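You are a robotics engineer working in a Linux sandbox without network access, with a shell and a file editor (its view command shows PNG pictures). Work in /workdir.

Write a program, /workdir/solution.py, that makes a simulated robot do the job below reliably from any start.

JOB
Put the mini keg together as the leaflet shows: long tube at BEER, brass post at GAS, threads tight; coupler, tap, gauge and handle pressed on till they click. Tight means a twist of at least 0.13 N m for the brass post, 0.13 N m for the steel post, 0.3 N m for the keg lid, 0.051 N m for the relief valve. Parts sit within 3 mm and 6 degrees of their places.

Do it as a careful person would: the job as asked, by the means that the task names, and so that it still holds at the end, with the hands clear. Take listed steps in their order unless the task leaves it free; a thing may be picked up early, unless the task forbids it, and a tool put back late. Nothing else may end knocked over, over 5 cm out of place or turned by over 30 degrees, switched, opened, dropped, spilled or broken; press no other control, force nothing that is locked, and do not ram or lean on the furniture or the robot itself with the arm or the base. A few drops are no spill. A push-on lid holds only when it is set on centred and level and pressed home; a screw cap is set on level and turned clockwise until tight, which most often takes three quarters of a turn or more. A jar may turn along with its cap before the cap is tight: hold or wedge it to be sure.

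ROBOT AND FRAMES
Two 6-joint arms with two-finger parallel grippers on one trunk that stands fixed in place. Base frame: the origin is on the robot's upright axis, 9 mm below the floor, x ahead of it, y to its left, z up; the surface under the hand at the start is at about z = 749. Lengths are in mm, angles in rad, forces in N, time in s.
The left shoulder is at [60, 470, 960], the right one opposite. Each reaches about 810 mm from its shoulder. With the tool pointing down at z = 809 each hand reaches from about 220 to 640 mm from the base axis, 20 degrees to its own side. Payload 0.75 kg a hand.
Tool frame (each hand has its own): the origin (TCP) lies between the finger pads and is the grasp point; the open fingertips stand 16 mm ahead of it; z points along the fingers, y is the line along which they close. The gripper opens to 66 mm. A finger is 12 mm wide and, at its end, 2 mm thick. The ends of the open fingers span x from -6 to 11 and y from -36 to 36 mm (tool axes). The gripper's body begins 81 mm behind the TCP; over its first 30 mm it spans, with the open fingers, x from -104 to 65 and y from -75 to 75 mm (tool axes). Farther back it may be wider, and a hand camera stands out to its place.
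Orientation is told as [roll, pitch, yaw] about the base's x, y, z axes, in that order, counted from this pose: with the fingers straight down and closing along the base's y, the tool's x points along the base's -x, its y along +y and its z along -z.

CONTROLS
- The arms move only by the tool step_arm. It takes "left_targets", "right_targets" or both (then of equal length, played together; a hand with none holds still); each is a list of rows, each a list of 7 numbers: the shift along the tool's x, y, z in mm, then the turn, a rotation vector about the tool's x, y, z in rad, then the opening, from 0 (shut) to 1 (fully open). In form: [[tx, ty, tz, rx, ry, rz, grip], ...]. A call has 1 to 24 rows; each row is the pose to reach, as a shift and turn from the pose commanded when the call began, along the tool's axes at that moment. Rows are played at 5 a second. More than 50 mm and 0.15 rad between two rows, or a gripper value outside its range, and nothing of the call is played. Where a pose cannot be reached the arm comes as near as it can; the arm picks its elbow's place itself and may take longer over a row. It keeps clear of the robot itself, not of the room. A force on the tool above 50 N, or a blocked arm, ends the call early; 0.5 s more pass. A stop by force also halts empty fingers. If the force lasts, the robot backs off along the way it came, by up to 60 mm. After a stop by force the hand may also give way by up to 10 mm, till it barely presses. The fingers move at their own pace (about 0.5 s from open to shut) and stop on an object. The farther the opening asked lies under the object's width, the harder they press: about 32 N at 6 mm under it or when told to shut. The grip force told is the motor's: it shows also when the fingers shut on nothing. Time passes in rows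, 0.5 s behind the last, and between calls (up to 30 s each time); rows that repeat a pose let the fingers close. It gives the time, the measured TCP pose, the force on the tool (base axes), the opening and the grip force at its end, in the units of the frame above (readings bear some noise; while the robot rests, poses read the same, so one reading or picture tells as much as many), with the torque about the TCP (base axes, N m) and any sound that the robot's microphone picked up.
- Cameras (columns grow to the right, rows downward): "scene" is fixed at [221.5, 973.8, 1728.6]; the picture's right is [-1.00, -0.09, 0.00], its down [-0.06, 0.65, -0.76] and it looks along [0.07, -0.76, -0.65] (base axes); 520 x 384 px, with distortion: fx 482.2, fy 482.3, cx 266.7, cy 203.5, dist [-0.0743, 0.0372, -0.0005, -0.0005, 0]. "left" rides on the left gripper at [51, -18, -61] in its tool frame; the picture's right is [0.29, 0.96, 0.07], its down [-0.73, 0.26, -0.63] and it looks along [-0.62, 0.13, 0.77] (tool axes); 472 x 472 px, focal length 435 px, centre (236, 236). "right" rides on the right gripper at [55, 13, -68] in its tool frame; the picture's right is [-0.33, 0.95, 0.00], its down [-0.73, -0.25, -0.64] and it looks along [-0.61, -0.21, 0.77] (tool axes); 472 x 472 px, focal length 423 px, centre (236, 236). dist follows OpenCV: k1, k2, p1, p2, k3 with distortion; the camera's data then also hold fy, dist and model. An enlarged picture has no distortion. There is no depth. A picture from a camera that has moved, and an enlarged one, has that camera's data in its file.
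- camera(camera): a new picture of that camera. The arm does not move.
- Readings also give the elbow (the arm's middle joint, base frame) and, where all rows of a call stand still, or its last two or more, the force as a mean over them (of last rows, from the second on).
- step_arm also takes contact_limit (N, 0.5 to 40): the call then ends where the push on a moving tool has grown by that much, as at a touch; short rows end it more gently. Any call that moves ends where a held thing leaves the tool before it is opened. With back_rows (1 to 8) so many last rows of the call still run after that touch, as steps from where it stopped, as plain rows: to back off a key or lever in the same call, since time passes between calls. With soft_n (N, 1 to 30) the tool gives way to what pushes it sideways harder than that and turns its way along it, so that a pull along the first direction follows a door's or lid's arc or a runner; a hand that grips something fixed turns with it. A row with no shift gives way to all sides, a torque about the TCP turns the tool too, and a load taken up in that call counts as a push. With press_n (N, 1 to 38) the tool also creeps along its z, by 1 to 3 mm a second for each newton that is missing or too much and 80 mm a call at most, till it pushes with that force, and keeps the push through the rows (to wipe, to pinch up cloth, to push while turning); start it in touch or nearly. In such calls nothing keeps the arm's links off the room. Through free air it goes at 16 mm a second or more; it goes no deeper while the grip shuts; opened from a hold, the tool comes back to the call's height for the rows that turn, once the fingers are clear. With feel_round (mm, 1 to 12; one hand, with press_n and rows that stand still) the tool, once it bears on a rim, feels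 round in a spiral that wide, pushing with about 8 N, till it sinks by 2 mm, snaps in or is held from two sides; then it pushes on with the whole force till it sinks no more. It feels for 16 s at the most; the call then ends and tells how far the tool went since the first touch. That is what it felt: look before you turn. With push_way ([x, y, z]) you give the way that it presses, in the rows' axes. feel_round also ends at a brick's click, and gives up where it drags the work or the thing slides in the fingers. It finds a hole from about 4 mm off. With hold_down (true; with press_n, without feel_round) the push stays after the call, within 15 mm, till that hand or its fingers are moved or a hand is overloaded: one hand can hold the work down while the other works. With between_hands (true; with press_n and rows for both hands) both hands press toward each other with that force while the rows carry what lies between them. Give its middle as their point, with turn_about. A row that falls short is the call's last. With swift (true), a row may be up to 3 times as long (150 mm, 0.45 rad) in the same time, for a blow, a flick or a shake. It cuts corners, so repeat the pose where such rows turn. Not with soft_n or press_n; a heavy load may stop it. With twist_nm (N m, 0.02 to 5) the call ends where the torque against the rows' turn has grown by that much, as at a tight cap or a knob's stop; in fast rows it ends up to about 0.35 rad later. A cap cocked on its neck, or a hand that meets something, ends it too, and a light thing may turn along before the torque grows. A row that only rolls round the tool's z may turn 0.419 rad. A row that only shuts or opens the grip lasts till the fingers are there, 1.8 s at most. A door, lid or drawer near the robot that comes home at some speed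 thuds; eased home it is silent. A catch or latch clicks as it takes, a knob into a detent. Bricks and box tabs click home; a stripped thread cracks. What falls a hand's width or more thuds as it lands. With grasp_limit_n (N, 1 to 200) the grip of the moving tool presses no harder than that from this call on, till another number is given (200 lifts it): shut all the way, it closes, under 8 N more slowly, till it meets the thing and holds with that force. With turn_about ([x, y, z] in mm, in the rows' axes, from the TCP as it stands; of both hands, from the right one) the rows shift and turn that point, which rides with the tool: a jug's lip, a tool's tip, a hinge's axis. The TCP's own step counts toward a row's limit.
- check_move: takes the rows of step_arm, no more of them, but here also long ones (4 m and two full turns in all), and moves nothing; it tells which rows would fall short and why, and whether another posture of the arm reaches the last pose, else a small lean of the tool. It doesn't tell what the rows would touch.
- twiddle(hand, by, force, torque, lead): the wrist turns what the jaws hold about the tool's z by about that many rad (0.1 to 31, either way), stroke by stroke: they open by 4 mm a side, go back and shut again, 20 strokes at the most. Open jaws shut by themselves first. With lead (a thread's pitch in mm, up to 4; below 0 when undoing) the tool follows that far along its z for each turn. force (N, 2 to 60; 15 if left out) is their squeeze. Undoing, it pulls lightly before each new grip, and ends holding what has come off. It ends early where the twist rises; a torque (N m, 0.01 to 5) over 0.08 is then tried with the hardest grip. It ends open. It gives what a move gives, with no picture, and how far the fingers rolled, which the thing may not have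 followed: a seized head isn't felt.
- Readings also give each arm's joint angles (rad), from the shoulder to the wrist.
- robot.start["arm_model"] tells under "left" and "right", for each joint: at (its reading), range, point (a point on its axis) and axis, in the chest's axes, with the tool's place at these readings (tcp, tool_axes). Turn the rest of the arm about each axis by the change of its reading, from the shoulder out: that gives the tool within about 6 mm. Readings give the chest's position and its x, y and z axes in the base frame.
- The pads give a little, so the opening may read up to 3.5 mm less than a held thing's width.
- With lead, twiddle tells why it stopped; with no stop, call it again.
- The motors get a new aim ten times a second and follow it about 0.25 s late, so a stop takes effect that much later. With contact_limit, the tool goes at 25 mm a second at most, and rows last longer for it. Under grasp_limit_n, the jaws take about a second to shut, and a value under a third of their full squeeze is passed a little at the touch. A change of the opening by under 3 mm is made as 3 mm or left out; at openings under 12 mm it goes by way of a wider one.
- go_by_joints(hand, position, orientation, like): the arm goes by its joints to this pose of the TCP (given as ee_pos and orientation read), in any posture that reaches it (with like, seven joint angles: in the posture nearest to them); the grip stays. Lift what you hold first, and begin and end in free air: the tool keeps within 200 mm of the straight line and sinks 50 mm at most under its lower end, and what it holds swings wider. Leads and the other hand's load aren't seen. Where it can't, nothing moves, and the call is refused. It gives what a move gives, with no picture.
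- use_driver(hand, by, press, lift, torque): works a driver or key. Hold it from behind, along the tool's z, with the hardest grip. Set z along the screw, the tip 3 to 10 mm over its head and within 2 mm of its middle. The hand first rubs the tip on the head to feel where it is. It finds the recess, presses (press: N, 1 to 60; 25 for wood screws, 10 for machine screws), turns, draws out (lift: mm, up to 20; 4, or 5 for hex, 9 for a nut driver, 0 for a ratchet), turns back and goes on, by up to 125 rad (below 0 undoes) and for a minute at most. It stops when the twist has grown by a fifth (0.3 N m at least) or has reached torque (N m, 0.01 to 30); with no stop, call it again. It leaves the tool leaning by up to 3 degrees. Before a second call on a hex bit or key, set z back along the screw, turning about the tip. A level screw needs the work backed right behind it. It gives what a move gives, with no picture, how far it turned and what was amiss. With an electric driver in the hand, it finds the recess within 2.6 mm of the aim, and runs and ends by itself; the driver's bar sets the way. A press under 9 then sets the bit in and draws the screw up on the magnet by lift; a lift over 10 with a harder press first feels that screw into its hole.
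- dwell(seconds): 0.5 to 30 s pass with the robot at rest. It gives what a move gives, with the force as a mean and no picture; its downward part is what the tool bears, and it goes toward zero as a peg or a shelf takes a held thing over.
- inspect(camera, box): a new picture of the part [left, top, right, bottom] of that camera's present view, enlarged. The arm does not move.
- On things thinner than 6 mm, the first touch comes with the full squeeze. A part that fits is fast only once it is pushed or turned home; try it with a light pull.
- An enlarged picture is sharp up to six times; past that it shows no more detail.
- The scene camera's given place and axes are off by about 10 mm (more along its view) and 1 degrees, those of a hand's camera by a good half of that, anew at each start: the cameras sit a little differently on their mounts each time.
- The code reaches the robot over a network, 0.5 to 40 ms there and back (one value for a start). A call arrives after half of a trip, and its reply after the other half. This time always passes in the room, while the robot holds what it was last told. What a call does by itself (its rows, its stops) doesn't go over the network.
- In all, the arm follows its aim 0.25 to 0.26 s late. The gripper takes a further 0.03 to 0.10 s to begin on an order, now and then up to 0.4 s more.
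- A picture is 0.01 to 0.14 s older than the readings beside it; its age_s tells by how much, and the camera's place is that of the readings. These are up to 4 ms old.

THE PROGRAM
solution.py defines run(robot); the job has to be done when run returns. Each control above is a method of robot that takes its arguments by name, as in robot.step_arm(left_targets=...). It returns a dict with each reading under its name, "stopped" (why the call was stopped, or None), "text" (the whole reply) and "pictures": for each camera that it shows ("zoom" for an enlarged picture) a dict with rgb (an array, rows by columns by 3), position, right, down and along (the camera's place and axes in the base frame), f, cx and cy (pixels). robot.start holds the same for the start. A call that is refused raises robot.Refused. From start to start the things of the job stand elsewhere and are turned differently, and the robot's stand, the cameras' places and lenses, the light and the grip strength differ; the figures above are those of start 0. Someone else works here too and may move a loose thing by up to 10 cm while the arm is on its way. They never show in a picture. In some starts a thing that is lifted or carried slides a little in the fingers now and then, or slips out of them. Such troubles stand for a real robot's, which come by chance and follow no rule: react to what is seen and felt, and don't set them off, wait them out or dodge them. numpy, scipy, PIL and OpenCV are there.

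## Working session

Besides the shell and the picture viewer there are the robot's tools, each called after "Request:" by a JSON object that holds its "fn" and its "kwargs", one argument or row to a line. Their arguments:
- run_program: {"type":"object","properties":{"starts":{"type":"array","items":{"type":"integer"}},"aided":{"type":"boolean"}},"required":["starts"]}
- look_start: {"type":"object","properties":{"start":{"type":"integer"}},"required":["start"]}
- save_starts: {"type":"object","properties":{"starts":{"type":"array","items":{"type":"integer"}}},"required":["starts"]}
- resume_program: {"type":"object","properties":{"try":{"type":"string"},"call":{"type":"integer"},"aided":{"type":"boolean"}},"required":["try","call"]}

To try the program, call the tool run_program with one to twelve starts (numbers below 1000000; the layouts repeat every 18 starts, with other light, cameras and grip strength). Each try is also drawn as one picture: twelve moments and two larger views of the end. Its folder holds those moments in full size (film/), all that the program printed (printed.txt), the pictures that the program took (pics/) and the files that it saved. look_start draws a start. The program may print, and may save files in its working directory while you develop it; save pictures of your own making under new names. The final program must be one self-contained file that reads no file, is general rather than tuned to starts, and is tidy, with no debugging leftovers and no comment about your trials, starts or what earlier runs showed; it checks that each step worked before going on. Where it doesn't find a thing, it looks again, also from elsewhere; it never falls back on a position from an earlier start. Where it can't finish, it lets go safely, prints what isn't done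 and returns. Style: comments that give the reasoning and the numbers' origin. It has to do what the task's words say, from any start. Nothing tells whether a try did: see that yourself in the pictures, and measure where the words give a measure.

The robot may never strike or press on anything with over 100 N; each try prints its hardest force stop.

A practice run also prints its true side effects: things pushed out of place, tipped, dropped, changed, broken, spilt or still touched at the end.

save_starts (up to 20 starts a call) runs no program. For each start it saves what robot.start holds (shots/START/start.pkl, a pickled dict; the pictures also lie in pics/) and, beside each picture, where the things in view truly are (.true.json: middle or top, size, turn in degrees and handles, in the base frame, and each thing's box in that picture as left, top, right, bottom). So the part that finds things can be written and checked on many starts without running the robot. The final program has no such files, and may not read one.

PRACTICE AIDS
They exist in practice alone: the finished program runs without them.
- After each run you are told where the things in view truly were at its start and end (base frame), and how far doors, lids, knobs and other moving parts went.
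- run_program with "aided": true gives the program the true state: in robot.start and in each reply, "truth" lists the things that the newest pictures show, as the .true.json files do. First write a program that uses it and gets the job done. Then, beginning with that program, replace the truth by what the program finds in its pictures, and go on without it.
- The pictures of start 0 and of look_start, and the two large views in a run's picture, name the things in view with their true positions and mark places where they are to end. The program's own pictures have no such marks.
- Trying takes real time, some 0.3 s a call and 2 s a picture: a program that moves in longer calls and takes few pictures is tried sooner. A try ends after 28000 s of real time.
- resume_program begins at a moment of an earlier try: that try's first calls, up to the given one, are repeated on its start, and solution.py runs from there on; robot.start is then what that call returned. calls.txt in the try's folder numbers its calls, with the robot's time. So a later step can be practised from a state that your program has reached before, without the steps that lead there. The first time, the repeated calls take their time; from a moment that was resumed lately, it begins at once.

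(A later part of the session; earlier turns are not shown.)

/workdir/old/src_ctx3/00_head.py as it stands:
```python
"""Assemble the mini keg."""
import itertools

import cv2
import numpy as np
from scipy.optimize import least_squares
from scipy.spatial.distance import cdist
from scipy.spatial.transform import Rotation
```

```bash
cd /workdir && wc -l src/* && cat src/00_head.py src/10_geometry.py src/20_solids.py
```

```text
    12 src/00_head.py
    92 src/10_geometry.py
   168 src/20_solids.py
   111 src/25_parts.py
   184 src/30_picture.py
   104 src/35_chain.py
   116 src/40_room.py
   295 src/45_arm.py
   110 src/50_calibration.py
   110 src/55_recognise.py
   131 src/57_survey.py
   172 src/60_grasps.py
   192 src/62_looking.py
   192 src/65_handling.py
  1989 total
"""Assemble the mini keg."""
import collections
import contextlib
import functools
import itertools

import cv2
import numpy as np
from scipy import ndimage
from scipy.optimize import least_squares
from scipy.spatial.distance import cdist
from scipy.spatial.transform import Rotation
# ---------------------------------------------------------------------------
# Rigid-body helpers. A pose is a 4x4 matrix; lengths are mm, angles rad.
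# ---------------------------------------------------------------------------
EX, EY, EZ = np.eye(3)
DOWN = np.diag([-1.0, 1.0, -1.0])  # the tool's axes at orientation [0, 0, 0]


def norm(v):
    return np.linalg.norm(v, axis=-1)


def unit(v):
    v = np.asarray(v, float)
    return v / np.maximum(norm(v), 1e-12)[..., None]


def wrap(angle):
    return (angle + np.pi) % (2 * np.pi) - np.pi


def heading(v):
    return np.arctan2(v[1], v[0])


def rot(vector):
    return cv2.Rodrigues(np.array(vector, float))[0]


def rotvec(R):
    return Rotation.from_matrix(R[..., :3, :3]).as_rotvec()


def rx(angle):
    return rot(EX * angle)


def ry(angle):
    return rot(EY * angle)


def rz(angle):
    return rot(EZ * angle)


def angle_between(a, b):
    return np.arctan2(norm(np.cross(a, b)), np.dot(a, b))


def swing(a, b):
    """The smallest rotation that takes direction a to direction b."""
    return rot(unit(np.cross(a, b)) * angle_between(a, b))


def pose(R=np.eye(3), p=(0, 0, 0)):
    T = np.eye(4)
    T[:3, :3], T[:3, 3] = R, p
    return T


def at(x, y, z):
    return pose(p=(x, y, z))


def inv(T):
    return pose(T[:3, :3].T, -T[:3, :3].T @ T[:3, 3])


def apply(T, points):
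    return np.asarray(points, float) @ T[:3, :3].T + T[:3, 3]


def shifted(T, shift):
    return pose(T[:3, :3], T[:3, 3] + shift)


def nudged(T, step):
    """T shifted by step[:3] and turned about its own origin by step[3:]."""
    return pose(rot(step[3:]) @ T[:3, :3], T[:3, 3] + step[:3])


def difference(A, B):
    """The step for which nudged(B, step) is A."""
    return np.concatenate([(A - B)[..., :3, 3], rotvec(A[..., :3, :3] @ np.swapaxes(B[..., :3, :3], -1, -2))], -1)


def lever(arm):
    """Turns a step of a pose into the step of a point that is fixed to it by that arm."""
    return np.block([[np.eye(3), np.cross(arm, np.eye(3))], [np.zeros((3, 3)), np.eye(3)]])


def turned_about(T, R, point):
    return pose(R @ T[:3, :3], point + R @ (T[:3, 3] - point))
# ---------------------------------------------------------------------------
# Shapes. Every part is a few bodies of revolution, so its outline in a picture
# can be computed for any pose and laid over what the camera really sees.
# ---------------------------------------------------------------------------
class Solid:
    """A body of revolution about the z axis of its frame.

    The profile runs from the bottom round the outside to the top. Each row is
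    (radius, height, how clearly that rim shows from 0 to 1, colour of the
    surface from there to the next row). With sides it is a prism, and the
    radii are those of its flats.
    """

    def __init__(self, rows, frame=np.eye(4), sides=0):
        self.rows, self.frame, self.sides = rows, frame, sides
        self.r, self.z, self.rim = np.array([row[:3] for row in rows], float).T
        self.colours = [row[3] for row in rows]
        self.normals = unit(np.c_[np.diff(self.z), -np.diff(self.r)])
        self.extent = norm(frame[:3, 3]) + np.hypot(self.r, self.z).max()

    def placed(self, T, scale=1.0):
        rows = [(r * scale, z * scale, rim, colour) for r, z, rim, colour in self.rows]
        return Solid(rows, T @ pose(self.frame[:3, :3], self.frame[:3, 3] * scale), self.sides)

    def outline(self, eye, gap):
        """Rows of point, tangent, outward normal and weight, about gap apart."""
        eye = apply(inv(self.frame), eye)
        pieces = []

        def add(angle, r, z, tangent, normal, weight):
            out = np.c_[np.cos(angle), np.sin(angle), 0 * angle]
            points = out * np.reshape(r, (-1, 1)) + EZ * np.reshape(z, (-1, 1))
            pieces.append(np.c_[points, tangent + 0 * out, out * normal[0] + EZ * normal[1], weight + 0 * angle])

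        sector = 2 * np.pi / max(self.sides, 1)
        for i in np.flatnonzero(self.r):
            count = int(np.clip(2 * np.pi * self.r[i] / gap, 12, 120))
            angle = (np.arange(count) + 0.5) * 2 * np.pi / count
            facing = np.round(angle / sector) * sector if self.sides else angle
            faces = self.normals[max(i - 1, 0):i + 1]
            toward = (np.outer(faces[:, 0], eye[0] * np.cos(facing) + eye[1] * np.sin(facing) - self.r[i])
                      + faces[:, 1:] * (eye[2] - self.z[i])) > 0
            # Even a faint rim shows where the surface turns away from the eye there.
            weight = np.maximum(self.rim[i] * toward.any(0), 0.7 * (toward[0] != toward[-1]))
            angle, facing = angle[weight > 0], facing[weight > 0]
            add(angle, self.r[i] / np.cos(angle - facing), self.z[i], np.c_[-np.sin(facing), np.cos(facing), 0 * angle],
                unit(faces.sum(0)), weight[weight > 0])
        for i, (nr, nz) in enumerate(self.normals):
            count = min(int(np.hypot(self.r[i + 1] - self.r[i], self.z[i + 1] - self.z[i]) / gap + 0.4), 40)
            if nr < 0.05 or count == 0:
                continue
            t = (np.arange(count) + 0.5) / count
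            r, z = self.r[i] + t * (self.r[i + 1] - self.r[i]), self.z[i] + t * (self.z[i + 1] - self.z[i])
            for k in range(self.sides):
                add((k + 0.5) * sector + 0 * t, r / np.cos(sector / 2), z, EZ, (nr, nz), 1.0)
            # A smooth side shows where the line of sight grazes it.
            graze = (r + nz * (z - eye[2]) / nr) / max(norm(eye[:2]), 1e-6)
            seen = np.abs(graze) < 1
            for side in () if self.sides else (-1, 1):
                angle = heading(eye) + side * np.arccos(graze[seen])
                add(angle, r[seen], z[seen], np.c_[-nz * np.cos(angle), -nz * np.sin(angle), nr + 0 * angle], (nr, nz), 1.0)
        rows = np.vstack(pieces + [np.zeros((0, 10))])
        R = self.frame[:3, :3]
        return np.c_[apply(self.frame, rows[:, :3]), rows[:, 3:6] @ R.T, rows[:, 6:9] @ R.T, rows[:, 9]]

    def surface(self, gap):
        """Points spread over the surface, their normals and their colours."""
        points, normals, colours = [], [], []
        for i, (nr, nz) in enumerate(self.normals):
            (r0, r1), (z0, z1) = self.r[i:i + 2], self.z[i:i + 2]
            count = int(np.pi * (r0 + r1) * np.hypot(r1 - r0, z1 - z0) / gap ** 2 + 0.5)
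            t = (np.arange(count) + 0.5) / max(count, 1)
            if abs(r1 - r0) > 0.1:
                t = (np.sqrt(r0 ** 2 + t * (r1 ** 2 - r0 ** 2)) - r0) / (r1 - r0)
            angle = 2.39996 * np.arange(count)  # the golden angle spreads them evenly
            out = np.c_[np.cos(angle), np.sin(angle), 0 * angle]
            points.append(out * (r0 + t * (r1 - r0))[:, None] + EZ * (z0 + t * (z1 - z0))[:, None])
            normals.append(out * nr + EZ * nz)
            colours += [self.colours[i]] * count
        return apply(self.frame, np.vstack(points)), np.vstack(normals) @ self.frame[:3, :3].T, np.array(colours, str)

    def distance(self, points):
        """How far the points lie outside, with each outer wall taken as a full cylinder."""
        p = apply(inv(self.frame), points)
        walls = np.flatnonzero(self.normals[:, 0] > 0.05)
        radii = np.maximum(self.r[walls], self.r[walls + 1]) / (np.cos(np.pi / self.sides) if self.sides else 1)
        out = norm(p[..., :2])[..., None] - radii
        over = np.maximum(self.z[walls] - p[..., 2:], p[..., 2:] - self.z[walls + 1])
        return np.where((out > 0) & (over > 0), np.hypot(out, over), np.maximum(out, over)).min(-1)

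    def hides(self, points, eye):
        """Which points' lines of sight cross one of the profile's cones."""
        back = inv(self.frame)
        p = apply(back, points)
        d = apply(back, eye) - p
        flat = np.maximum((d[:, :2] ** 2).sum(1), 1e-9)
        near = (p[:, 0] * d[:, 1] - p[:, 1] * d[:, 0]) ** 2 / flat < self.r.max() ** 2
        p, d = p[near], d[near]
        rise = np.where(np.abs(np.diff(self.z)) < 1e-3, 1e-3, np.diff(self.z))[:, None]
        u0, u1 = (p[:, 2] - self.z[:-1, None]) / rise, d[:, 2] / rise
        r0, r1 = self.r[:-1, None] + u0 * np.diff(self.r)[:, None], u1 * np.diff(self.r)[:, None]
        a = flat[near] - r1 ** 2
        b = (p[:, :2] * d[:, :2]).sum(1) - r0 * r1
        square = b ** 2 - a * ((p[:, :2] ** 2).sum(1) - r0 ** 2)
        hidden = np.zeros(len(points), bool)
        for sign in (-1, 1):
            t = (-b + sign * np.sqrt(np.maximum(square, 0))) / np.where(a == 0, 1e-12, a)
            u = u0 + t * u1
            hidden[near] |= ((square > 0) & (t > 0) & (t < 1) & (u >= 0) & (u <= 1)).any(0)
        return hidden


class Block:
    """A convex body with eight corners: four round one end, then the same four round the other.

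    Of a stub, such as a black fingertip, only the silhouette shows, and it goes on past the second end.
    """

    FACES = np.array([[0, 1, 2, 3], [4, 5, 6, 7]] + [[i, (i + 1) % 4, (i + 1) % 4 + 4, i + 4] for i in range(4)])

    def __init__(self, corners, stub=False):
        self.corners, self.stub = np.array(corners, float), stub
        self.extent = norm(self.corners).max()
        faces = self.corners[self.FACES]
        middles = faces.mean(1)
        normals = unit(np.cross(faces[:, 2] - faces[:, 0], faces[:, 3] - faces[:, 1]))
        self.normals = normals * np.sign((normals * (middles - self.corners.mean(0))).sum(1))[:, None]
        self.levels = (self.normals * middles).sum(1)

    def placed(self, T, scale=1.0):
        return Block(apply(T, self.corners * scale), self.stub)

    def outline(self, eye, gap):
        toward = self.normals @ eye > self.levels
        pieces = []
        for i in range(4):
            edges = [(i, (i + 1) % 4, 0), (i, i + 4, 2 + (i - 1) % 4), (i + 4, (i + 1) % 4 + 4, 1)]
            for start, end, face in edges[:2] if self.stub else edges:
                if toward[2 + i] != toward[face] or toward[face] and not self.stub:
                    edge = self.corners[end] - self.corners[start]
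                    count = int(norm(edge) / gap) + 1
                    points = self.corners[start] + np.outer((np.arange(count) + 0.5) / count, edge)
                    pieces.append(np.c_[points, np.tile(np.r_[unit(edge), 0, 0, 0, 1], (count, 1))])
        return np.vstack(pieces)

    def distance(self, points):
        return (points @ self.normals.T - self.levels).max(-1)

    def hides(self, points, eye):
        outside = points @ self.normals.T - self.levels + 0.3  # taken smaller, so that it does not hide its own edges
        rate = (eye - points) @ self.normals.T
        crossing = -outside / np.where(rate == 0, 1e-12, rate)
        return np.where(rate < 0, crossing, 0).max(1, initial=0) < np.where(rate < 0, 1, crossing).min(1, initial=1)


def box(length, width, height, x=0.0, y=0.0):
    return Block([(x + i * length / 2, y + j * width / 2, z) for z in (height, 0) for i, j in ((1, 1), (-1, 1), (-1, -1), (1, -1))])


def placed(shape, T, scale=1.0):
    return [solid.placed(T, scale) for solid in shape]


def unhidden(points, eye, solids):
    seen = np.ones(len(points), bool)
    for solid in solids:
        seen[seen] = ~solid.hides(points[seen], eye)
    return seen
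```

```bash
cd /workdir && cat src/25_parts.py src/30_picture.py
```

```text
# ---------------------------------------------------------------------------
# The parts, measured in close-up pictures of the smallest kit. All parts of a
# kit share one scale, which the calibration finds. A part's origin is the middle
# of the end that goes on first, and its z points up once it is fitted. Barb,
# spout and dial point along -y. The keg's origin is the middle of its top face,
# and its x points from GAS to BEER.
# ---------------------------------------------------------------------------
PORT, KEG_HEIGHT, KEG_RADIUS = 62.8, 143.6, 91.9


def rod(start, end, radius, rim, colour):
    way = np.subtract(end, start)
    rows = [(radius, 0, 0, colour), (radius, norm(way), rim, colour), (0, norm(way), 0, colour)]
    return Solid(rows, pose(swing(EZ, unit(way)), start))


def port_shape(x, colour):
    return Solid([(17.57, 0, 1, colour), (12.83, 0, 0.4, "steel"), (12.83, 1.7, 0, "steel"), (12.33, 2.2, 0.4, "steel"),
                  (6.85, 2.2, 0, "steel"), (6.85, 10.28, 0, "steel"), (5.95, 11.18, 0.3, "steel"),
                  (4.24, 11.18, 1, "hole"), (4.24, 0, 0, "hole")], at(x, 0, 0))


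def tube_shape(length):
    return [Solid([(0, 0, 0, "steel"), (3.79, 0, 0.5, "steel"), (3.79, length - 1.93, 0, "steel"),
                   (6.485, length - 1.93, 0.5, "steel"), (6.485, length, 1, "steel"), (3.4, length, 0.6, "hole"),
                   (3.4, length - 9, 0, "hole")])]


def post_shape(metal):
    return [Solid([(7.47, 0, 0, metal), (10.5, 0, 0.7, metal), (10.5, 13.24, 0.7, metal), (9.14, 13.24, 0, metal)], sides=6),
            Solid([(7.47, 8, 0, "hole"), (7.47, 0, 1, metal), (9.14, 0, 0, metal), (9.14, 13.24, 0.3, metal),
                   (9.14, 23.14, 1, "black"), (9.14, 24.86, 1, metal), (9.14, 30.38, 0, metal), (7.87, 31.55, 0.3, metal),
                   (4.18, 31.55, 0.7, "hole"), (4.18, 27, 0, "hole")])]


def socket_body(colour):
    return Solid([(10.78, 15, 0, "hole"), (10.78, 0, 1, colour), (15.1, 0, 0.7, colour), (15.1, 11.48, 0.5, colour),
                  (13.23, 11.48, 0, colour), (13.23, 18.78, 0.3, colour), (13.23, 40.18, 0.3, colour),
                  (10.46, 43.09, 0.3, colour), (3.75, 43.09, 0.3, "steel"), (3.75, 53, 0, "steel"),
                  (3.15, 53.64, 0.4, "steel"), (0, 53.64, 0, "steel")])


SHAPES = {
    "keg": [Solid([(0, -KEG_HEIGHT, 0, "black"), (90.4, -KEG_HEIGHT, 0, "black"), (KEG_RADIUS, -142.1, 0, "black"),
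                   (KEG_RADIUS, -122.6, 0, "black"), (90.26, -121.6, 0.5, "steel")]
                  + [(80.81 + 9.45 * np.cos(a), 9.45 * (np.sin(a) - 1), 0, "steel") for a in np.linspace(0, np.pi / 2, 6)]
                  + [(22.69, 0, 0, "steel"), (22.69, 15.97, 0, "steel"), (21.93, 16.87, 0.4, "steel"),
                     (19.72, 16.87, 1, "hole"), (19.72, 0, 0, "hole")]),
            port_shape(-PORT, "yellow"), port_shape(PORT, "black")],
    "short tube": tube_shape(44.89),
    "long tube": tube_shape(143.2),
    "poppet": [Solid([(0, 0, 0, "steel"), (1.3, 0, 0, "steel"), (2.3, 1, 0.3, "steel"), (2.3, 5.55, 0, "steel"),
                      (4.7, 5.55, 0, "steel"), (5.25, 6.1, 0.3, "steel"), (5.25, 8.05, 0.3, "steel"), (5.2, 19.45, 1, "red"),
                      (5.2, 21.39, 0.2, "red"), (3.6, 23.1, 0, "red"), (2.9, 23.1, 1, "steel"), (2, 25.87, 0.4, "steel"),
                      (0, 25.87, 0, "steel")])],
    "brass post": post_shape("brass"),
    "steel post": post_shape("steel"),
    "seal": [Solid([(23.72, 0.3, 0, "red"), (24, 0, 0, "red"), (27.45, 0, 0, "red"), (27.75, 0.3, 0, "red"),
                    (27.75, 4.45, 0, "red"), (27.45, 4.75, 0.3, "red"), (24, 4.75, 0.3, "red"), (23.72, 4.45, 0, "red"),
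                    (23.72, 0.3, 0, "red"), (24, 0, 0, "red")])],
    "lid": [Solid([(23, 0, 0, "steel"), (27.8, 0, 0.5, "steel"), (27.8, 14.79, 1, "steel"), (26.2, 17.02, 1, "steel"),
                   (3.78, 17.02, 0, "steel"), (3.78, 23.2, 0, "steel"), (3.1, 23.95, 0.3, "steel"), (0, 23.95, 0, "steel")])],
    "valve": [Solid([(4.2, 6, 0, "hole"), (4.2, 0, 1, "blue"), (8.95, 0, 0.7, "blue"), (9.03, 8.3, 0.2, "blue"),
                     (9.03, 16.01, 0.5, "blue"), (5.62, 19.98, 0.5, "blue"), (1.68, 19.98, 0.7, "steel"),
                     (1.68, 24.92, 0.4, "steel"), (0, 24.92, 0, "steel")])],
    "coupler": [socket_body("grey"), rod((0, -12, 31.46), (0, -28.64, 31.46), 4.35, 0.5, "steel")],
    "tap": [socket_body("black"), rod((0, -12, 32.63), (0, -36.78, 32.63), 3.82, 0, "steel"),
            rod((0, -36.78, 32.63), (0, -44.23, 18.09), 3.82, 0.5, "steel")],
    "gauge": [Solid([(4.4, 8, 0, "hole"), (4.4, 0, 1, "brass"), (8.19, 0, 0.7, "brass"), (8.19, 11.06, 0.7, "brass"),
                     (5.82, 11.06, 0, "brass"), (5.82, 16, 0, "brass")]),
              Solid([(0, -8.57, 0, "black"), (17.21, -8.57, 0.4, "black"), (19.1, -6.68, 0.4, "black"),
                     (19.1, 8.57, 1, "white"), (0, 8.57, 0, "white")], pose(rx(np.pi / 2), (0, 0, 34.54)))],
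    "handle": [Solid([(4.2, 8, 0, "hole"), (4.2, 0, 1, "steel"), (8.15, 0, 0.7, "steel"), (8.15, 11.03, 1, "wood"),
                      (11.5, 55.51, 0, "wood"), (10.49, 60.23, 0.2, "wood"), (6.84, 62.93, 0.2, "wood"),
                      (0, 62.93, 0, "wood")])],
    "rack": [box(199.7, 57, 28.5)],
    "board": [box(209.1, 66.6, 9.5), box(65, 4.7, 17, -66, 10.5), box(65, 4.7, 17, -66, -10.5),
              rod((10, 0, 9.5), (10, 0, 19), 3.8, 1, "wood"), rod((76, 0, 9.5), (76, 0, 19), 3.8, 1, "wood")],
}
SLOTS = (-78, -26, 26, 78)  # the rack's holes
RACKED = {"short tube": 4, "long tube": 4, "poppet": 23}  # how high over the table these stand in them

# How a part can rest: its axis' tilt from upright and its spin about that axis, in degrees.
RESTS = {
    "short tube": [(0, 0), (86.4, 0), (180, 0)], "long tube": [(0, 0), (88.9, 0)], "poppet": [(0, 0), (90, 0)],
    "brass post": [(0, 0), (90, 0), (180, 0)], "steel post": [(0, 0), (90, 0), (180, 0)], "seal": [(0, 0)], "lid": [(0, 0)],
    "valve": [(0, 0), (90, 0)], "coupler": [(0, 0), (93.4, 20), (93.4, 160)], "tap": [(0, 0), (93.8, 14), (93.8, 166)],
    "gauge": [(0, 0), (90, 90), (90, -90)], "handle": [(0, 0), (86.4, 0)],
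}
# Where the fingers may pinch a part: height on its axis and the width there.
PINCHES = {
    "short tube": [(34, 7.58), (27, 7.58)], "long tube": [(122, 7.58)], "poppet": [(17, 10.5)],
    "brass post": [(23.5, 18.3)], "steel post": [(23.5, 18.3)], "seal": [(4.5, 55.5)], "lid": [(9, 55.6)],
    "valve": [(11, 18.05)], "coupler": [(34, 26.45), (26, 26.45), (19.5, 26.45), (7, 30.2)],
    "tap": [(34, 26.45), (26, 26.45), (19.5, 26.45), (7, 30.2)], "gauge": [(34.5, 38.2), (34.5, 17.14)],
    "handle": [(35, 20.3)],
}
POINTED = ("coupler", "tap", "gauge")  # the parts whose spin shows in the leaflet's view from above
TOPPLY = ("long tube", "poppet")  # these do not stand by themselves

# The leaflet's steps. Each seat has its x on the keg and three heights of the part's origin over the keg's top: where
# it first meets its seat, where the fingers let it go, and where it ends once it has dropped, been screwed or clicked.
Seat = collections.namedtuple("Seat", "name x entry loose home")
SEATS = [Seat("short tube", -PORT, 11.2, -5, -31.8), Seat("long tube", PORT, 11.2, -99, -130.1),
         Seat("poppet", -PORT, 13.1, 7.5, 7.5), Seat("poppet", PORT, 13.1, 7.5, 7.5),
         Seat("brass post", -PORT, 33.5, 6.6, 2.3), Seat("steel post", PORT, 33.5, 6.6, 2.3),
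         Seat("seal", 0, 16.9, 14, 0), Seat("lid", 0, 16.9, 9.5, 4.4), Seat("valve", 0, 28.4, 26.2, 21.4),
         Seat("coupler", -PORT, 34, 17.1, 16.3), Seat("tap", PORT, 34, 17.1, 16.3),
         Seat("gauge", -PORT, 70, 60, 59.4), Seat("handle", PORT, 70, 60, 59.4)]
# Threads: the twist that the job asks for (N m), the fingertips' height on the part, and the squeeze (N) for running it down.
THREADS = {"brass post": (0.13, 18, 10), "steel post": (0.13, 18, 10), "lid": (0.3, 3, 12), "valve": (0.051, 4, 6)}
# ---------------------------------------------------------------------------
# Pictures, and fitting a shape's outline to their edges.
# ---------------------------------------------------------------------------
UNSEEN = 0.25  # the score of an outline point that cannot be seen
FARTHEST_SLIDE = 45  # in cells; farther off, an outline's perspective no longer holds


class Picture:
    """A hand camera's picture, with the camera's pose as well as it is known."""

    def __init__(self, data, camera):
        self.rgb, self.camera = data["rgb"], camera
        self.f = data["f"]
        self.centre = np.array([data["cx"], data["cy"]]) - 0.5  # counted from the first pixel's middle
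        self.size = np.array(self.rgb.shape[1::-1])
        self.free = np.ones(self.rgb.shape[:2], np.uint8)  # 0 where a finger covers the view
        # Colour differences count double: mirror-like parts differ little from the wood in brightness.
        mix = np.float32([[0.33, 0.33, 0.33], [1, -1, 0], [0.5, 0.5, -1]])
        smooth = cv2.GaussianBlur(cv2.transform(self.rgb.astype(np.float32), mix), (0, 0), 1.0)
        self.slopes = [cv2.Sobel(smooth, cv2.CV_32F, *order, scale=0.125) for order in ((1, 0), (0, 1))]
        self.logs = np.log(cv2.GaussianBlur(self.rgb.astype(np.float32), (0, 0), 1.2) + 8)
        self.cache = {}

    @property
    def eye(self):
        return self.camera[:3, 3]

    def project(self, points):
        local = apply(inv(self.camera), points)
        return local[..., :2] / np.maximum(local[..., 2:], 1.0) * self.f + self.centre

    def ray(self, pixels):
        flat = (np.asarray(pixels, float) - self.centre) / self.f
        return flat @ self.camera[:3, :2].T + self.camera[:3, 2]

    def on_level(self, pixels, z):
        ray = self.ray(pixels)
        return self.eye + ray * ((z - self.eye[2]) / np.minimum(ray[..., 2:], -0.02))

    def mm_per_pixel(self, point):
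        return max((point - self.eye) @ self.camera[:3, 2], 20.0) / self.f

    def cover(self, corners):
        """Mark what lies behind a convex body as unseen."""
        hull = cv2.convexHull(np.clip(self.project(corners), -2e4, 2e4).astype(np.int32))
        cv2.fillConvexPoly(self.free, hull, 0)
        cv2.polylines(self.free, [hull], True, 0, int(4 + self.f / 120))

    def shows(self, pixels, margin=3):
        inside = ((pixels > margin) & (pixels < self.size - 1 - margin)).all(-1)
        index = np.clip(np.round(pixels), 0, self.size - 1).astype(int)
        return inside & (self.free[index[..., 1], index[..., 0]] > 0)

    def outline(self, shape, T, others=(), gap_px=5.0):
        """The visible outline of the shape at T: points, pixels, pixel normals, weights."""
        eye = apply(inv(T), self.eye)
        rows = np.vstack([solid.outline(eye, gap_px * self.mm_per_pixel(T[:3, 3])) for solid in shape])
        rows = rows[self.shows(self.project(apply(T, rows[:, :3])))]
        lifted = rows[:, :3] + 0.12 * rows[:, 6:9]  # off the surface, so that it does not hide its own edge
        rows = rows[unhidden(lifted, eye, shape) & unhidden(apply(T, lifted), self.eye, others)]
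        points = apply(T, rows[:, :3])
        pixels = self.project(points)
        along = (self.project(apply(T, rows[:, :3] + 0.05 * rows[:, 3:6])) - pixels) / 0.05
        shortened = np.minimum(norm(along) * norm(points - self.eye) / self.f, 1)  # edges seen end-on count less
        return points, pixels, unit(along)[:, ::-1] * [1, -1], rows[:, 9] * shortened

    def nearest_edges(self, pixels, normals, reach):
        """For each pixel, the offset along its normal to the likeliest edge, and that edge's clarity."""
        half = int(2.5 * reach) + 2
        steps = np.arange(-half, half + 1)
        grid = (pixels[:, None] + steps[:, None] * normals[:, None]).astype(np.float32)
        gx, gy = (cv2.remap(slope, grid, None, cv2.INTER_LINEAR) for slope in self.slopes)
        nx, ny = normals[:, 0, None, None], normals[:, 1, None, None]
        across, along = norm(gx * nx + gy * ny), norm(gx * ny - gy * nx)
        left, mid, right = across[:, :-2], across[:, 1:-1], across[:, 2:]
        strength = np.maximum(mid - 1.5 * along[:, 1:-1], 0) * (mid >= left) * (mid > right) * self.shows(grid[:, 1:-1])
        clarity = strength ** 2 / (strength ** 2 + 2.0 ** 2)  # grain gives slopes of about 1 level a pixel
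        best = np.argmax(clarity * strength ** 0.3 * np.exp(-0.5 * (steps[1:-1] / reach) ** 2), 1)
        pick = np.arange(len(pixels)), best
        bend = np.minimum(left[pick] - 2 * mid[pick] + right[pick], -1e-6)
        return steps[1:-1][best] + np.clip(0.5 * (left[pick] - right[pick]) / bend, -0.5, 0.5), clarity[pick]

    def edge_maps(self, cell):
        """Edge clarity for eight directions on a grid of that many pixels; unseen places are indifferent."""
        if cell not in self.cache:
            gx, gy = self.slopes
            xx, xy, yy = ((a * b).sum(2) for a, b in ((gx, gx), (gx, gy), (gy, gy)))
            maps = []
            for angle in np.arange(8) * np.pi / 8:
                c, s = float(np.cos(angle)), float(np.sin(angle))
                across = np.maximum(c * c * xx + 2 * c * s * xy + s * s * yy, 0)
                strength = np.maximum(np.sqrt(across) - 2 * np.sqrt(np.abs(xx + yy - across)), 0)
                clarity = cv2.dilate(strength ** 2 / (strength ** 2 + 3.0 ** 2), np.ones((cell | 1, cell | 1), np.uint8))
                clarity[self.free == 0] = UNSEEN
                maps.append(self.coarse(clarity, cell))
            self.cache[cell] = np.array([np.pad(layer, FARTHEST_SLIDE + 1, constant_values=UNSEEN) for layer in maps])
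        return self.cache[cell]

    def coarse(self, image, cell):
        columns, rows = self.size // cell
        return cv2.resize(image[:rows * cell, :columns * cell], (columns, rows), interpolation=cv2.INTER_AREA)

    def pull(self, points, normals):
        """How fast each point's pixel moves along its normal when the point moves."""
        local = apply(inv(self.camera), points)
        rate = np.c_[normals, -(normals * local[:, :2]).sum(1) / local[:, 2]] * (self.f / local[:, 2:])
        return rate @ self.camera[:3, :3].T


class Fit:
    """A fitted pose, the share of its outline that lies on edges, and what the pictures tell of it."""

    def __init__(self, T, score=0.0, count=0, information=np.zeros((6, 6))):
        self.T, self.score, self.count, self.information = T, score, count, information


def spread(shift, turn, axes=np.eye(3)):
    """Information matrix of a pose known to these deviations along and about the axes."""
    both = np.kron(np.eye(2), axes)
    return both @ np.diag(np.r_[np.ones(3) * shift, np.ones(3) * turn] ** -2.0) @ both.T


def fit_outline(pictures, shape, T, prior, others=(), reaches=(5, 3, 2, 1.3, 1, 1), expected=None):
    """Move the shape till its outline lies on the pictures' edges.

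    The search narrows over the rounds (reaches, in pixels). The prior holds the
    pose near the expected one in the directions that the pictures leave open.
    """
    expected = T if expected is None else expected
    result = Fit(T)
    for reach in reaches:
        rates, offsets, weights, total = [], [], [], 0.0
        for picture in pictures:
            points, pixels, normals, weight = picture.outline(shape(picture) if callable(shape) else shape, T, others)
            if len(points):
                offset, clarity = picture.nearest_edges(pixels, normals, reach)
                pull = picture.pull(points, normals)
                rates.append(np.c_[pull, np.cross(points - T[:3, 3], pull)])
                offsets.append(offset)
                weights.append(weight * clarity)
                total += weight.sum()
        if total < 5:
            return Fit(T)
        rates, offsets, weights = np.vstack(rates), np.concatenate(offsets), np.concatenate(weights)
        step, away = np.zeros(6), difference(T, expected)
        for width in (1.5 * reach, 0.8 * reach, 0.5 * reach):
            w = weights / (1 + ((offsets - rates @ step) / width) ** 2) ** 2
            information = rates.T @ (rates * w[:, None]) / reach ** 2
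            step = np.linalg.solve(information + prior, rates.T @ (w * offsets) / reach ** 2 - prior @ away)
        T = nudged(T, step)
        score = weights @ np.exp(-0.5 * (offsets - rates @ step) ** 2) / total
        result = Fit(T, score, total, information)
    return result


def slide_scores(picture, shape, T, reach, others, cell):
    """How well the outline lies on edges when it is slid over the picture, by up to reach cells each way."""
    _, pixels, normals, weights = picture.outline(shape, T, others, gap_px=1.6 * cell)
    if weights.sum() < 4:
        return np.full((2 * reach + 1,) * 2, UNSEEN, np.float32)
    layers = np.round(np.arctan2(normals[:, 1], normals[:, 0]) * 8 / np.pi).astype(int) % 8
    windows = np.lib.stride_tricks.sliding_window_view(picture.edge_maps(cell), (2 * reach + 1,) * 2, axis=(1, 2))
    columns, rows = ((pixels + 0.5) // cell).astype(int).T + FARTHEST_SLIDE + 1 - reach
    return np.tensordot((weights / weights.sum()).astype(np.float32), windows[layers, rows, columns], 1)


def slide(picture, shape, T, reach_mm, others=(), cell=3, keep=1):
    """Slide the outline over the picture. Gives the best scores with their shifts in pixels."""
    reach = int(min(reach_mm / picture.mm_per_pixel(T[:3, 3]) / cell + 1, FARTHEST_SLIDE))
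    scores = slide_scores(picture, shape, T, reach, others, cell)
    rows, columns = np.nonzero(scores == cv2.dilate(scores, np.ones((5, 5), np.uint8)))
    order = np.argsort(1e-5 * np.hypot(rows - reach, columns - reach) - scores[rows, columns])[:keep]
    return [(scores[rows[i], columns[i]], cell * np.array([columns[i] - reach, rows[i] - reach])) for i in order]


def locate(pictures, shape, T, reach_mm, prior, others=()):
    """Fit a shape that may lie up to reach_mm from T. The first picture is the one that is searched."""
    first, best = pictures[0], Fit(T)
    cell = int(np.clip(reach_mm / first.mm_per_pixel(T[:3, 3]) / 10, 3, 6))
    for _, shift in slide(first, shape(first) if callable(shape) else shape, T, reach_mm, others, cell, keep=2):
        start = shifted(T, first.camera[:3, :2] @ shift * first.mm_per_pixel(T[:3, 3]))
        for reaches in ((4, 3, 2, 1.3, 1, 1), (12, 9, 6, 4, 3, 2, 1.3, 1, 1)):
            best = max(best, fit_outline(pictures, shape, start, prior, others, reaches, T), key=lambda fit: fit.score)
    return best
```

```bash
cd /workdir && cat src/35_chain.py src/40_room.py
```

```text
# ---------------------------------------------------------------------------
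# An arm's geometry. Lengths and ranges are those of robot.start["arm_model"];
# the ranges are narrowed a little, and the elbow is kept from stretching straight.
# ---------------------------------------------------------------------------
UPPER_ARM, CRANK, FOREARM, HAND = 305.85, 0.19595, 300.0, 199.7
LOWEST = np.array([-3.0, -1.7, 0.45, -3.0, -1.78, -3.0])
HIGHEST = np.array([3.0, 1.19, 2.9, 3.0, 2.15, 3.0])
STRAIGHT_WRIST = 0.3  # with less bend than this, small turns of the tool swing the forearm round
WIDEST = 66.0


def spins(axis, angles):
    """Rotation matrices about one axis, for an array of angles."""
    cross = np.cross(np.eye(3), axis)
    angles = np.asarray(angles)[..., None, None]
    return np.eye(3) + np.sin(angles) * cross + (1 - np.cos(angles)) * (cross @ cross)


class Chain:
    """Joint readings to tool pose and back.

    The errors are what the readings don't know of: six joint offsets, the tilt (2)
    and shift (3) of the shoulder, and the three links' lengths.
    """

    def __init__(self, shoulder, errors=np.zeros(14)):
        self.offsets = errors[:6]
        self.base = pose(rot([errors[6], errors[7], 0]), shoulder + errors[8:11])
        self.upper, self.fore, self.hand = np.array([UPPER_ARM, FOREARM, HAND]) + errors[11:14]

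    def links(self, joints):
        """Elbow, wrist and tool pose, for one posture or an array of them."""
        q = (joints + self.offsets).T
        waist = self.base[:3, :3] @ spins(EZ, q[0])
        elbow = self.base[:3, 3] + (waist @ spins(EY, q[1] + CRANK))[..., 2] * self.upper
        forearm = waist @ spins(EY, q[1] + q[2])
        wrist = elbow + forearm[..., 2] * self.fore
        T = np.zeros(wrist.shape[:-1] + (4, 4)) + np.eye(4)
        T[..., :3, :3] = forearm @ spins(EZ, q[3]) @ spins(EY, q[4]) @ spins(EZ, q[5])
        T[..., :3, 3] = wrist + T[..., :3, 2] * self.hand
        return elbow, wrist, T

    def tool(self, joints):
        return self.links(joints)[2]

    def solutions(self, T):
        """The two elbow-up postures for each tool pose (the wrist can bend either way), in range or not."""
        T = inv(self.base) @ T
        x, y, z = np.moveaxis(T[..., :3, 3] - T[..., :3, 2] * self.hand, -1, 0)
        cosine = (x * x + y * y + z * z - self.upper ** 2 - self.fore ** 2) / (2 * self.upper * self.fore)
        bend = np.arccos(np.clip(cosine, -1, 1))
        lean = np.arctan2(np.hypot(x, y), z) - np.arctan2(self.fore * np.sin(bend), self.upper + self.fore * np.cos(bend))
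        M = spins(EY, -lean - bend) @ spins(EZ, -np.arctan2(y, x)) @ T[..., :3, :3]
        M = np.moveaxis(M, (-2, -1), (0, 1))
        both = [[np.arctan2(y, x), lean - CRANK, bend + CRANK, np.arctan2(s * M[1, 2], s * M[0, 2]),
                 s * np.arctan2(np.hypot(M[0, 2], M[1, 2]), M[2, 2]), np.arctan2(s * M[2, 1], -s * M[2, 0])] for s in (1, -1)]
        return wrap(np.moveaxis(both, (0, 1), (-2, -1)) - self.offsets)

    def postures(self, T):
        """The postures for the tool poses that are in range and keep the wrist bent."""
        joints = self.solutions(T).reshape(-1, 6)
        return joints[(leeway(joints) > 0) & (np.abs(joints[:, 4]) > STRAIGHT_WRIST)]

    def nearest(self, T, near):
        """The posture for T with the wrist bent the same way as in another."""
        return self.solutions(T)[int(near[4] < 0)]

    def line(self, start, T, step=12.0):
        """The postures along the straight way from a posture to the pose T."""
        first = self.tool(start)
        way = difference(T, first)
        count = int(max(norm(way[:3]) / step, norm(way[3:]) / 0.08)) + 1
        path = [start]
        for share in np.arange(1, count + 1) / count:
            path.append(self.nearest(nudged(first, way * share), path[-1]))
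        return np.array(path[1:])


def leeway(joints):
    return np.minimum(joints - LOWEST, HIGHEST - joints).min(-1)


def fingers(opening):
    """The corners of the two fingers' front 41 mm, from their outlines in the hand cameras."""
    corners = np.array([(-1.8, 0, 16), (8.3, 0, 16), (8.3, 1.6, 16), (-1.8, 1.6, 16),
                        (-15.9, 3.84, -25), (15, 3.84, -25), (16.5, 19.5, -25), (-13.9, 19.5, -25)])
    return [(corners + EY * opening / 2) * [1, side, 1] for side in (1, -1)]


def gripper_balls():
    """Balls (x, y, z, radius in the tool frame) that cover the shut gripper, and how they move as it opens."""
    balls = []
    for side, finger in zip((0.5, -0.5), fingers(0)):
        ends = [np.vstack([end, (end[[0, 2]] + end[[1, 3]]) / 2]) for end in (finger[:4], finger[4:])]
        for share in (0, 0.15, 0.35, 0.6, 0.9, 1.3, 1.75):
            balls += [(*point, 0, side) for point in ends[0] + share * (ends[1] - ends[0])]
    balls += [(x, y, -96, 17, 0) for x in (-16, 16) for y in (-61, -31, 0, 31, 61)]  # the fingers' rail
    balls += [(55, y, z, 15, 0) for y in (-12, 12) for z in (-75, -95)]  # the camera
    balls += [(x, 0, -115, 30, 0) for x in (-45, -85)]  # the bracket opposite it
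    balls = np.array(balls + [(0, 0, z, 40, 0) for z in (-130, -165, -200)])
    return balls[:, :4], np.outer(balls[:, 4], [0, 1, 0, 0])


GRIPPER, GRIPPER_SPREAD = gripper_balls()
# ---------------------------------------------------------------------------
# What stands on the table, and how far an arm is from it.
# ---------------------------------------------------------------------------
STAND = 185.0  # the robot's own platform reaches this far ahead, as check_move shows


class Trouble(Exception):
    """A step did not work."""


class Lost(Trouble):
    """A part is not in the fingers as it should be."""


class Thing:
    """A part or an obstacle. While a hand holds it, in_hand is its pose in that tool's frame."""

    def __init__(self, name, shape, T=np.eye(4)):
        self.name, self.shape, self.T = name, shape, T
        self.in_hand = None
        self.extent = max(solid.extent for solid in shape)

    @property
    def place(self):
        return self.T[:3, 3]

    def distance(self, points):
        local = apply(inv(self.T), points)
        return np.min([solid.distance(local) for solid in self.shape], axis=0)


def sized(name, scale):
    return placed(SHAPES[name], np.eye(4), scale)


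class Part(Thing):
    def __init__(self, name, scale):
        super().__init__(name, sized(name, scale))
        self.skin, self.normals, self.colours = map(np.concatenate, zip(*[solid.surface(1.2) for solid in self.shape]))
        self.length = self.skin[:, 2].max()
        self.middle = EZ * self.length / 2
        self.shunned = []  # the arms and grasps that failed to pick it up
        self.perched = False  # whether it was just seen sitting wrongly on its seat
        # Points on the rims and along the axis stand for the part when it is carried past things.
        around = spins(EZ, np.arange(8) * np.pi / 4)[..., 0]
        points = np.vstack([apply(solid.frame, np.vstack([around * r + EZ * z for r, z in zip(solid.r, solid.z)]
                                                         + [EZ * z for z in np.arange(solid.z.min(), solid.z.max(), 15)]))
                            for solid in self.shape])
        points = points[np.unique(np.round(points / 4), axis=0, return_index=True)[1]]
        self.balls = np.c_[points, np.zeros(len(points))]
        # Its resting poses on the level z = 0, with the middle of its axis over the origin.
        turns = [ry(tilt) @ rz(spin) for tilt, spin in np.radians(RESTS[name])]
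        self.rests = [pose(R, [-R[0, 2] * self.length / 2, 0, -(self.skin @ R[2]).min()]) for R in turns]

    @property
    def centre(self):
        return apply(self.T, self.middle)


class Room:
    def __init__(self):
        self.table = 760.0  # the highest that the task allows, till the calibration has measured it
        self.scale = 1.07  # the middle of the kits' sizes, likewise
        self.things = [Thing("stand", [box(400, 1600, 140)], at(STAND - 205, 0, 700))]
        self.keg = Thing("keg", sized("keg", self.scale), at(450, 0, 749 + KEG_HEIGHT * self.scale))  # till it is seen
        self.things.append(self.keg)
        # What may stand on a table that has not been surveyed: parts up to the long tube's height, and the leaflet behind.
        self.unknown = [Thing("parts", [box(700, 1500, 190)], at(540, 0, 760)), Thing("far", [box(300, 1500, 290)], at(760, 0, 760))]
        self.arms = []
        self.holders = []  # the rack and the drying board
        self.loose = []  # the parts still to be fitted; those that have been found are also among the things
        self.fitted = []  # the parts that are on the keg
        self.top = self.backdrop = None  # where the table's top is, and what stands behind it
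        self.chance = np.random.default_rng(0)

    @contextlib.contextmanager
    def unsurveyed(self):
        """Keep the arms high for a while."""
        self.things += self.unknown
        try:
            yield
        finally:
            self.forget(*self.unknown)

    def forget(self, *things):
        self.things = [thing for thing in self.things if thing not in things]

    def seat_pose(self, seat, height):
        return self.keg.T @ at(seat.x * self.scale, 0, height * self.scale)

    def move_keg(self, T):
        for thing in self.fitted:
            thing.T = T @ inv(self.keg.T) @ thing.T
        self.keg.T = T

    def clearance(self, balls, ignore=(), enough=60.0):
        """For each set of balls, the smallest distance to the table and to what is not in a hand."""
        gaps = np.minimum(balls[..., 2] - balls[..., 3] - self.table, enough) if "table" not in ignore else (
            np.full(balls.shape[:-1], enough))
        for thing in self.things:
            if thing.in_hand is None and thing not in ignore:
                near = norm(balls[..., :3] - thing.place) - balls[..., 3] < thing.extent + enough
                if near.any():
                    gaps[near] = np.minimum(gaps[near], thing.distance(balls[near][:, :3]) - balls[near][:, 3])
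        return gaps.min(-1)

    def solids(self, point, ignore=()):
        """The solids, in the base frame, that may hide what a camera looks for near the point."""
        return [solid.placed(thing.T) for thing in self.things if thing not in ignore and thing.name in SHAPES
                and (thing is self.keg or thing.distance(point) < 70) for solid in thing.shape]


def carried(balls, T):
    """The balls at each of the poses T."""
    points = balls[..., :3] @ np.swapaxes(T[..., :3, :3], -1, -2) + T[..., None, :3, 3]
    return np.concatenate([points, np.broadcast_to(balls[..., 3:], points.shape[:-1] + (1,))], -1)
```

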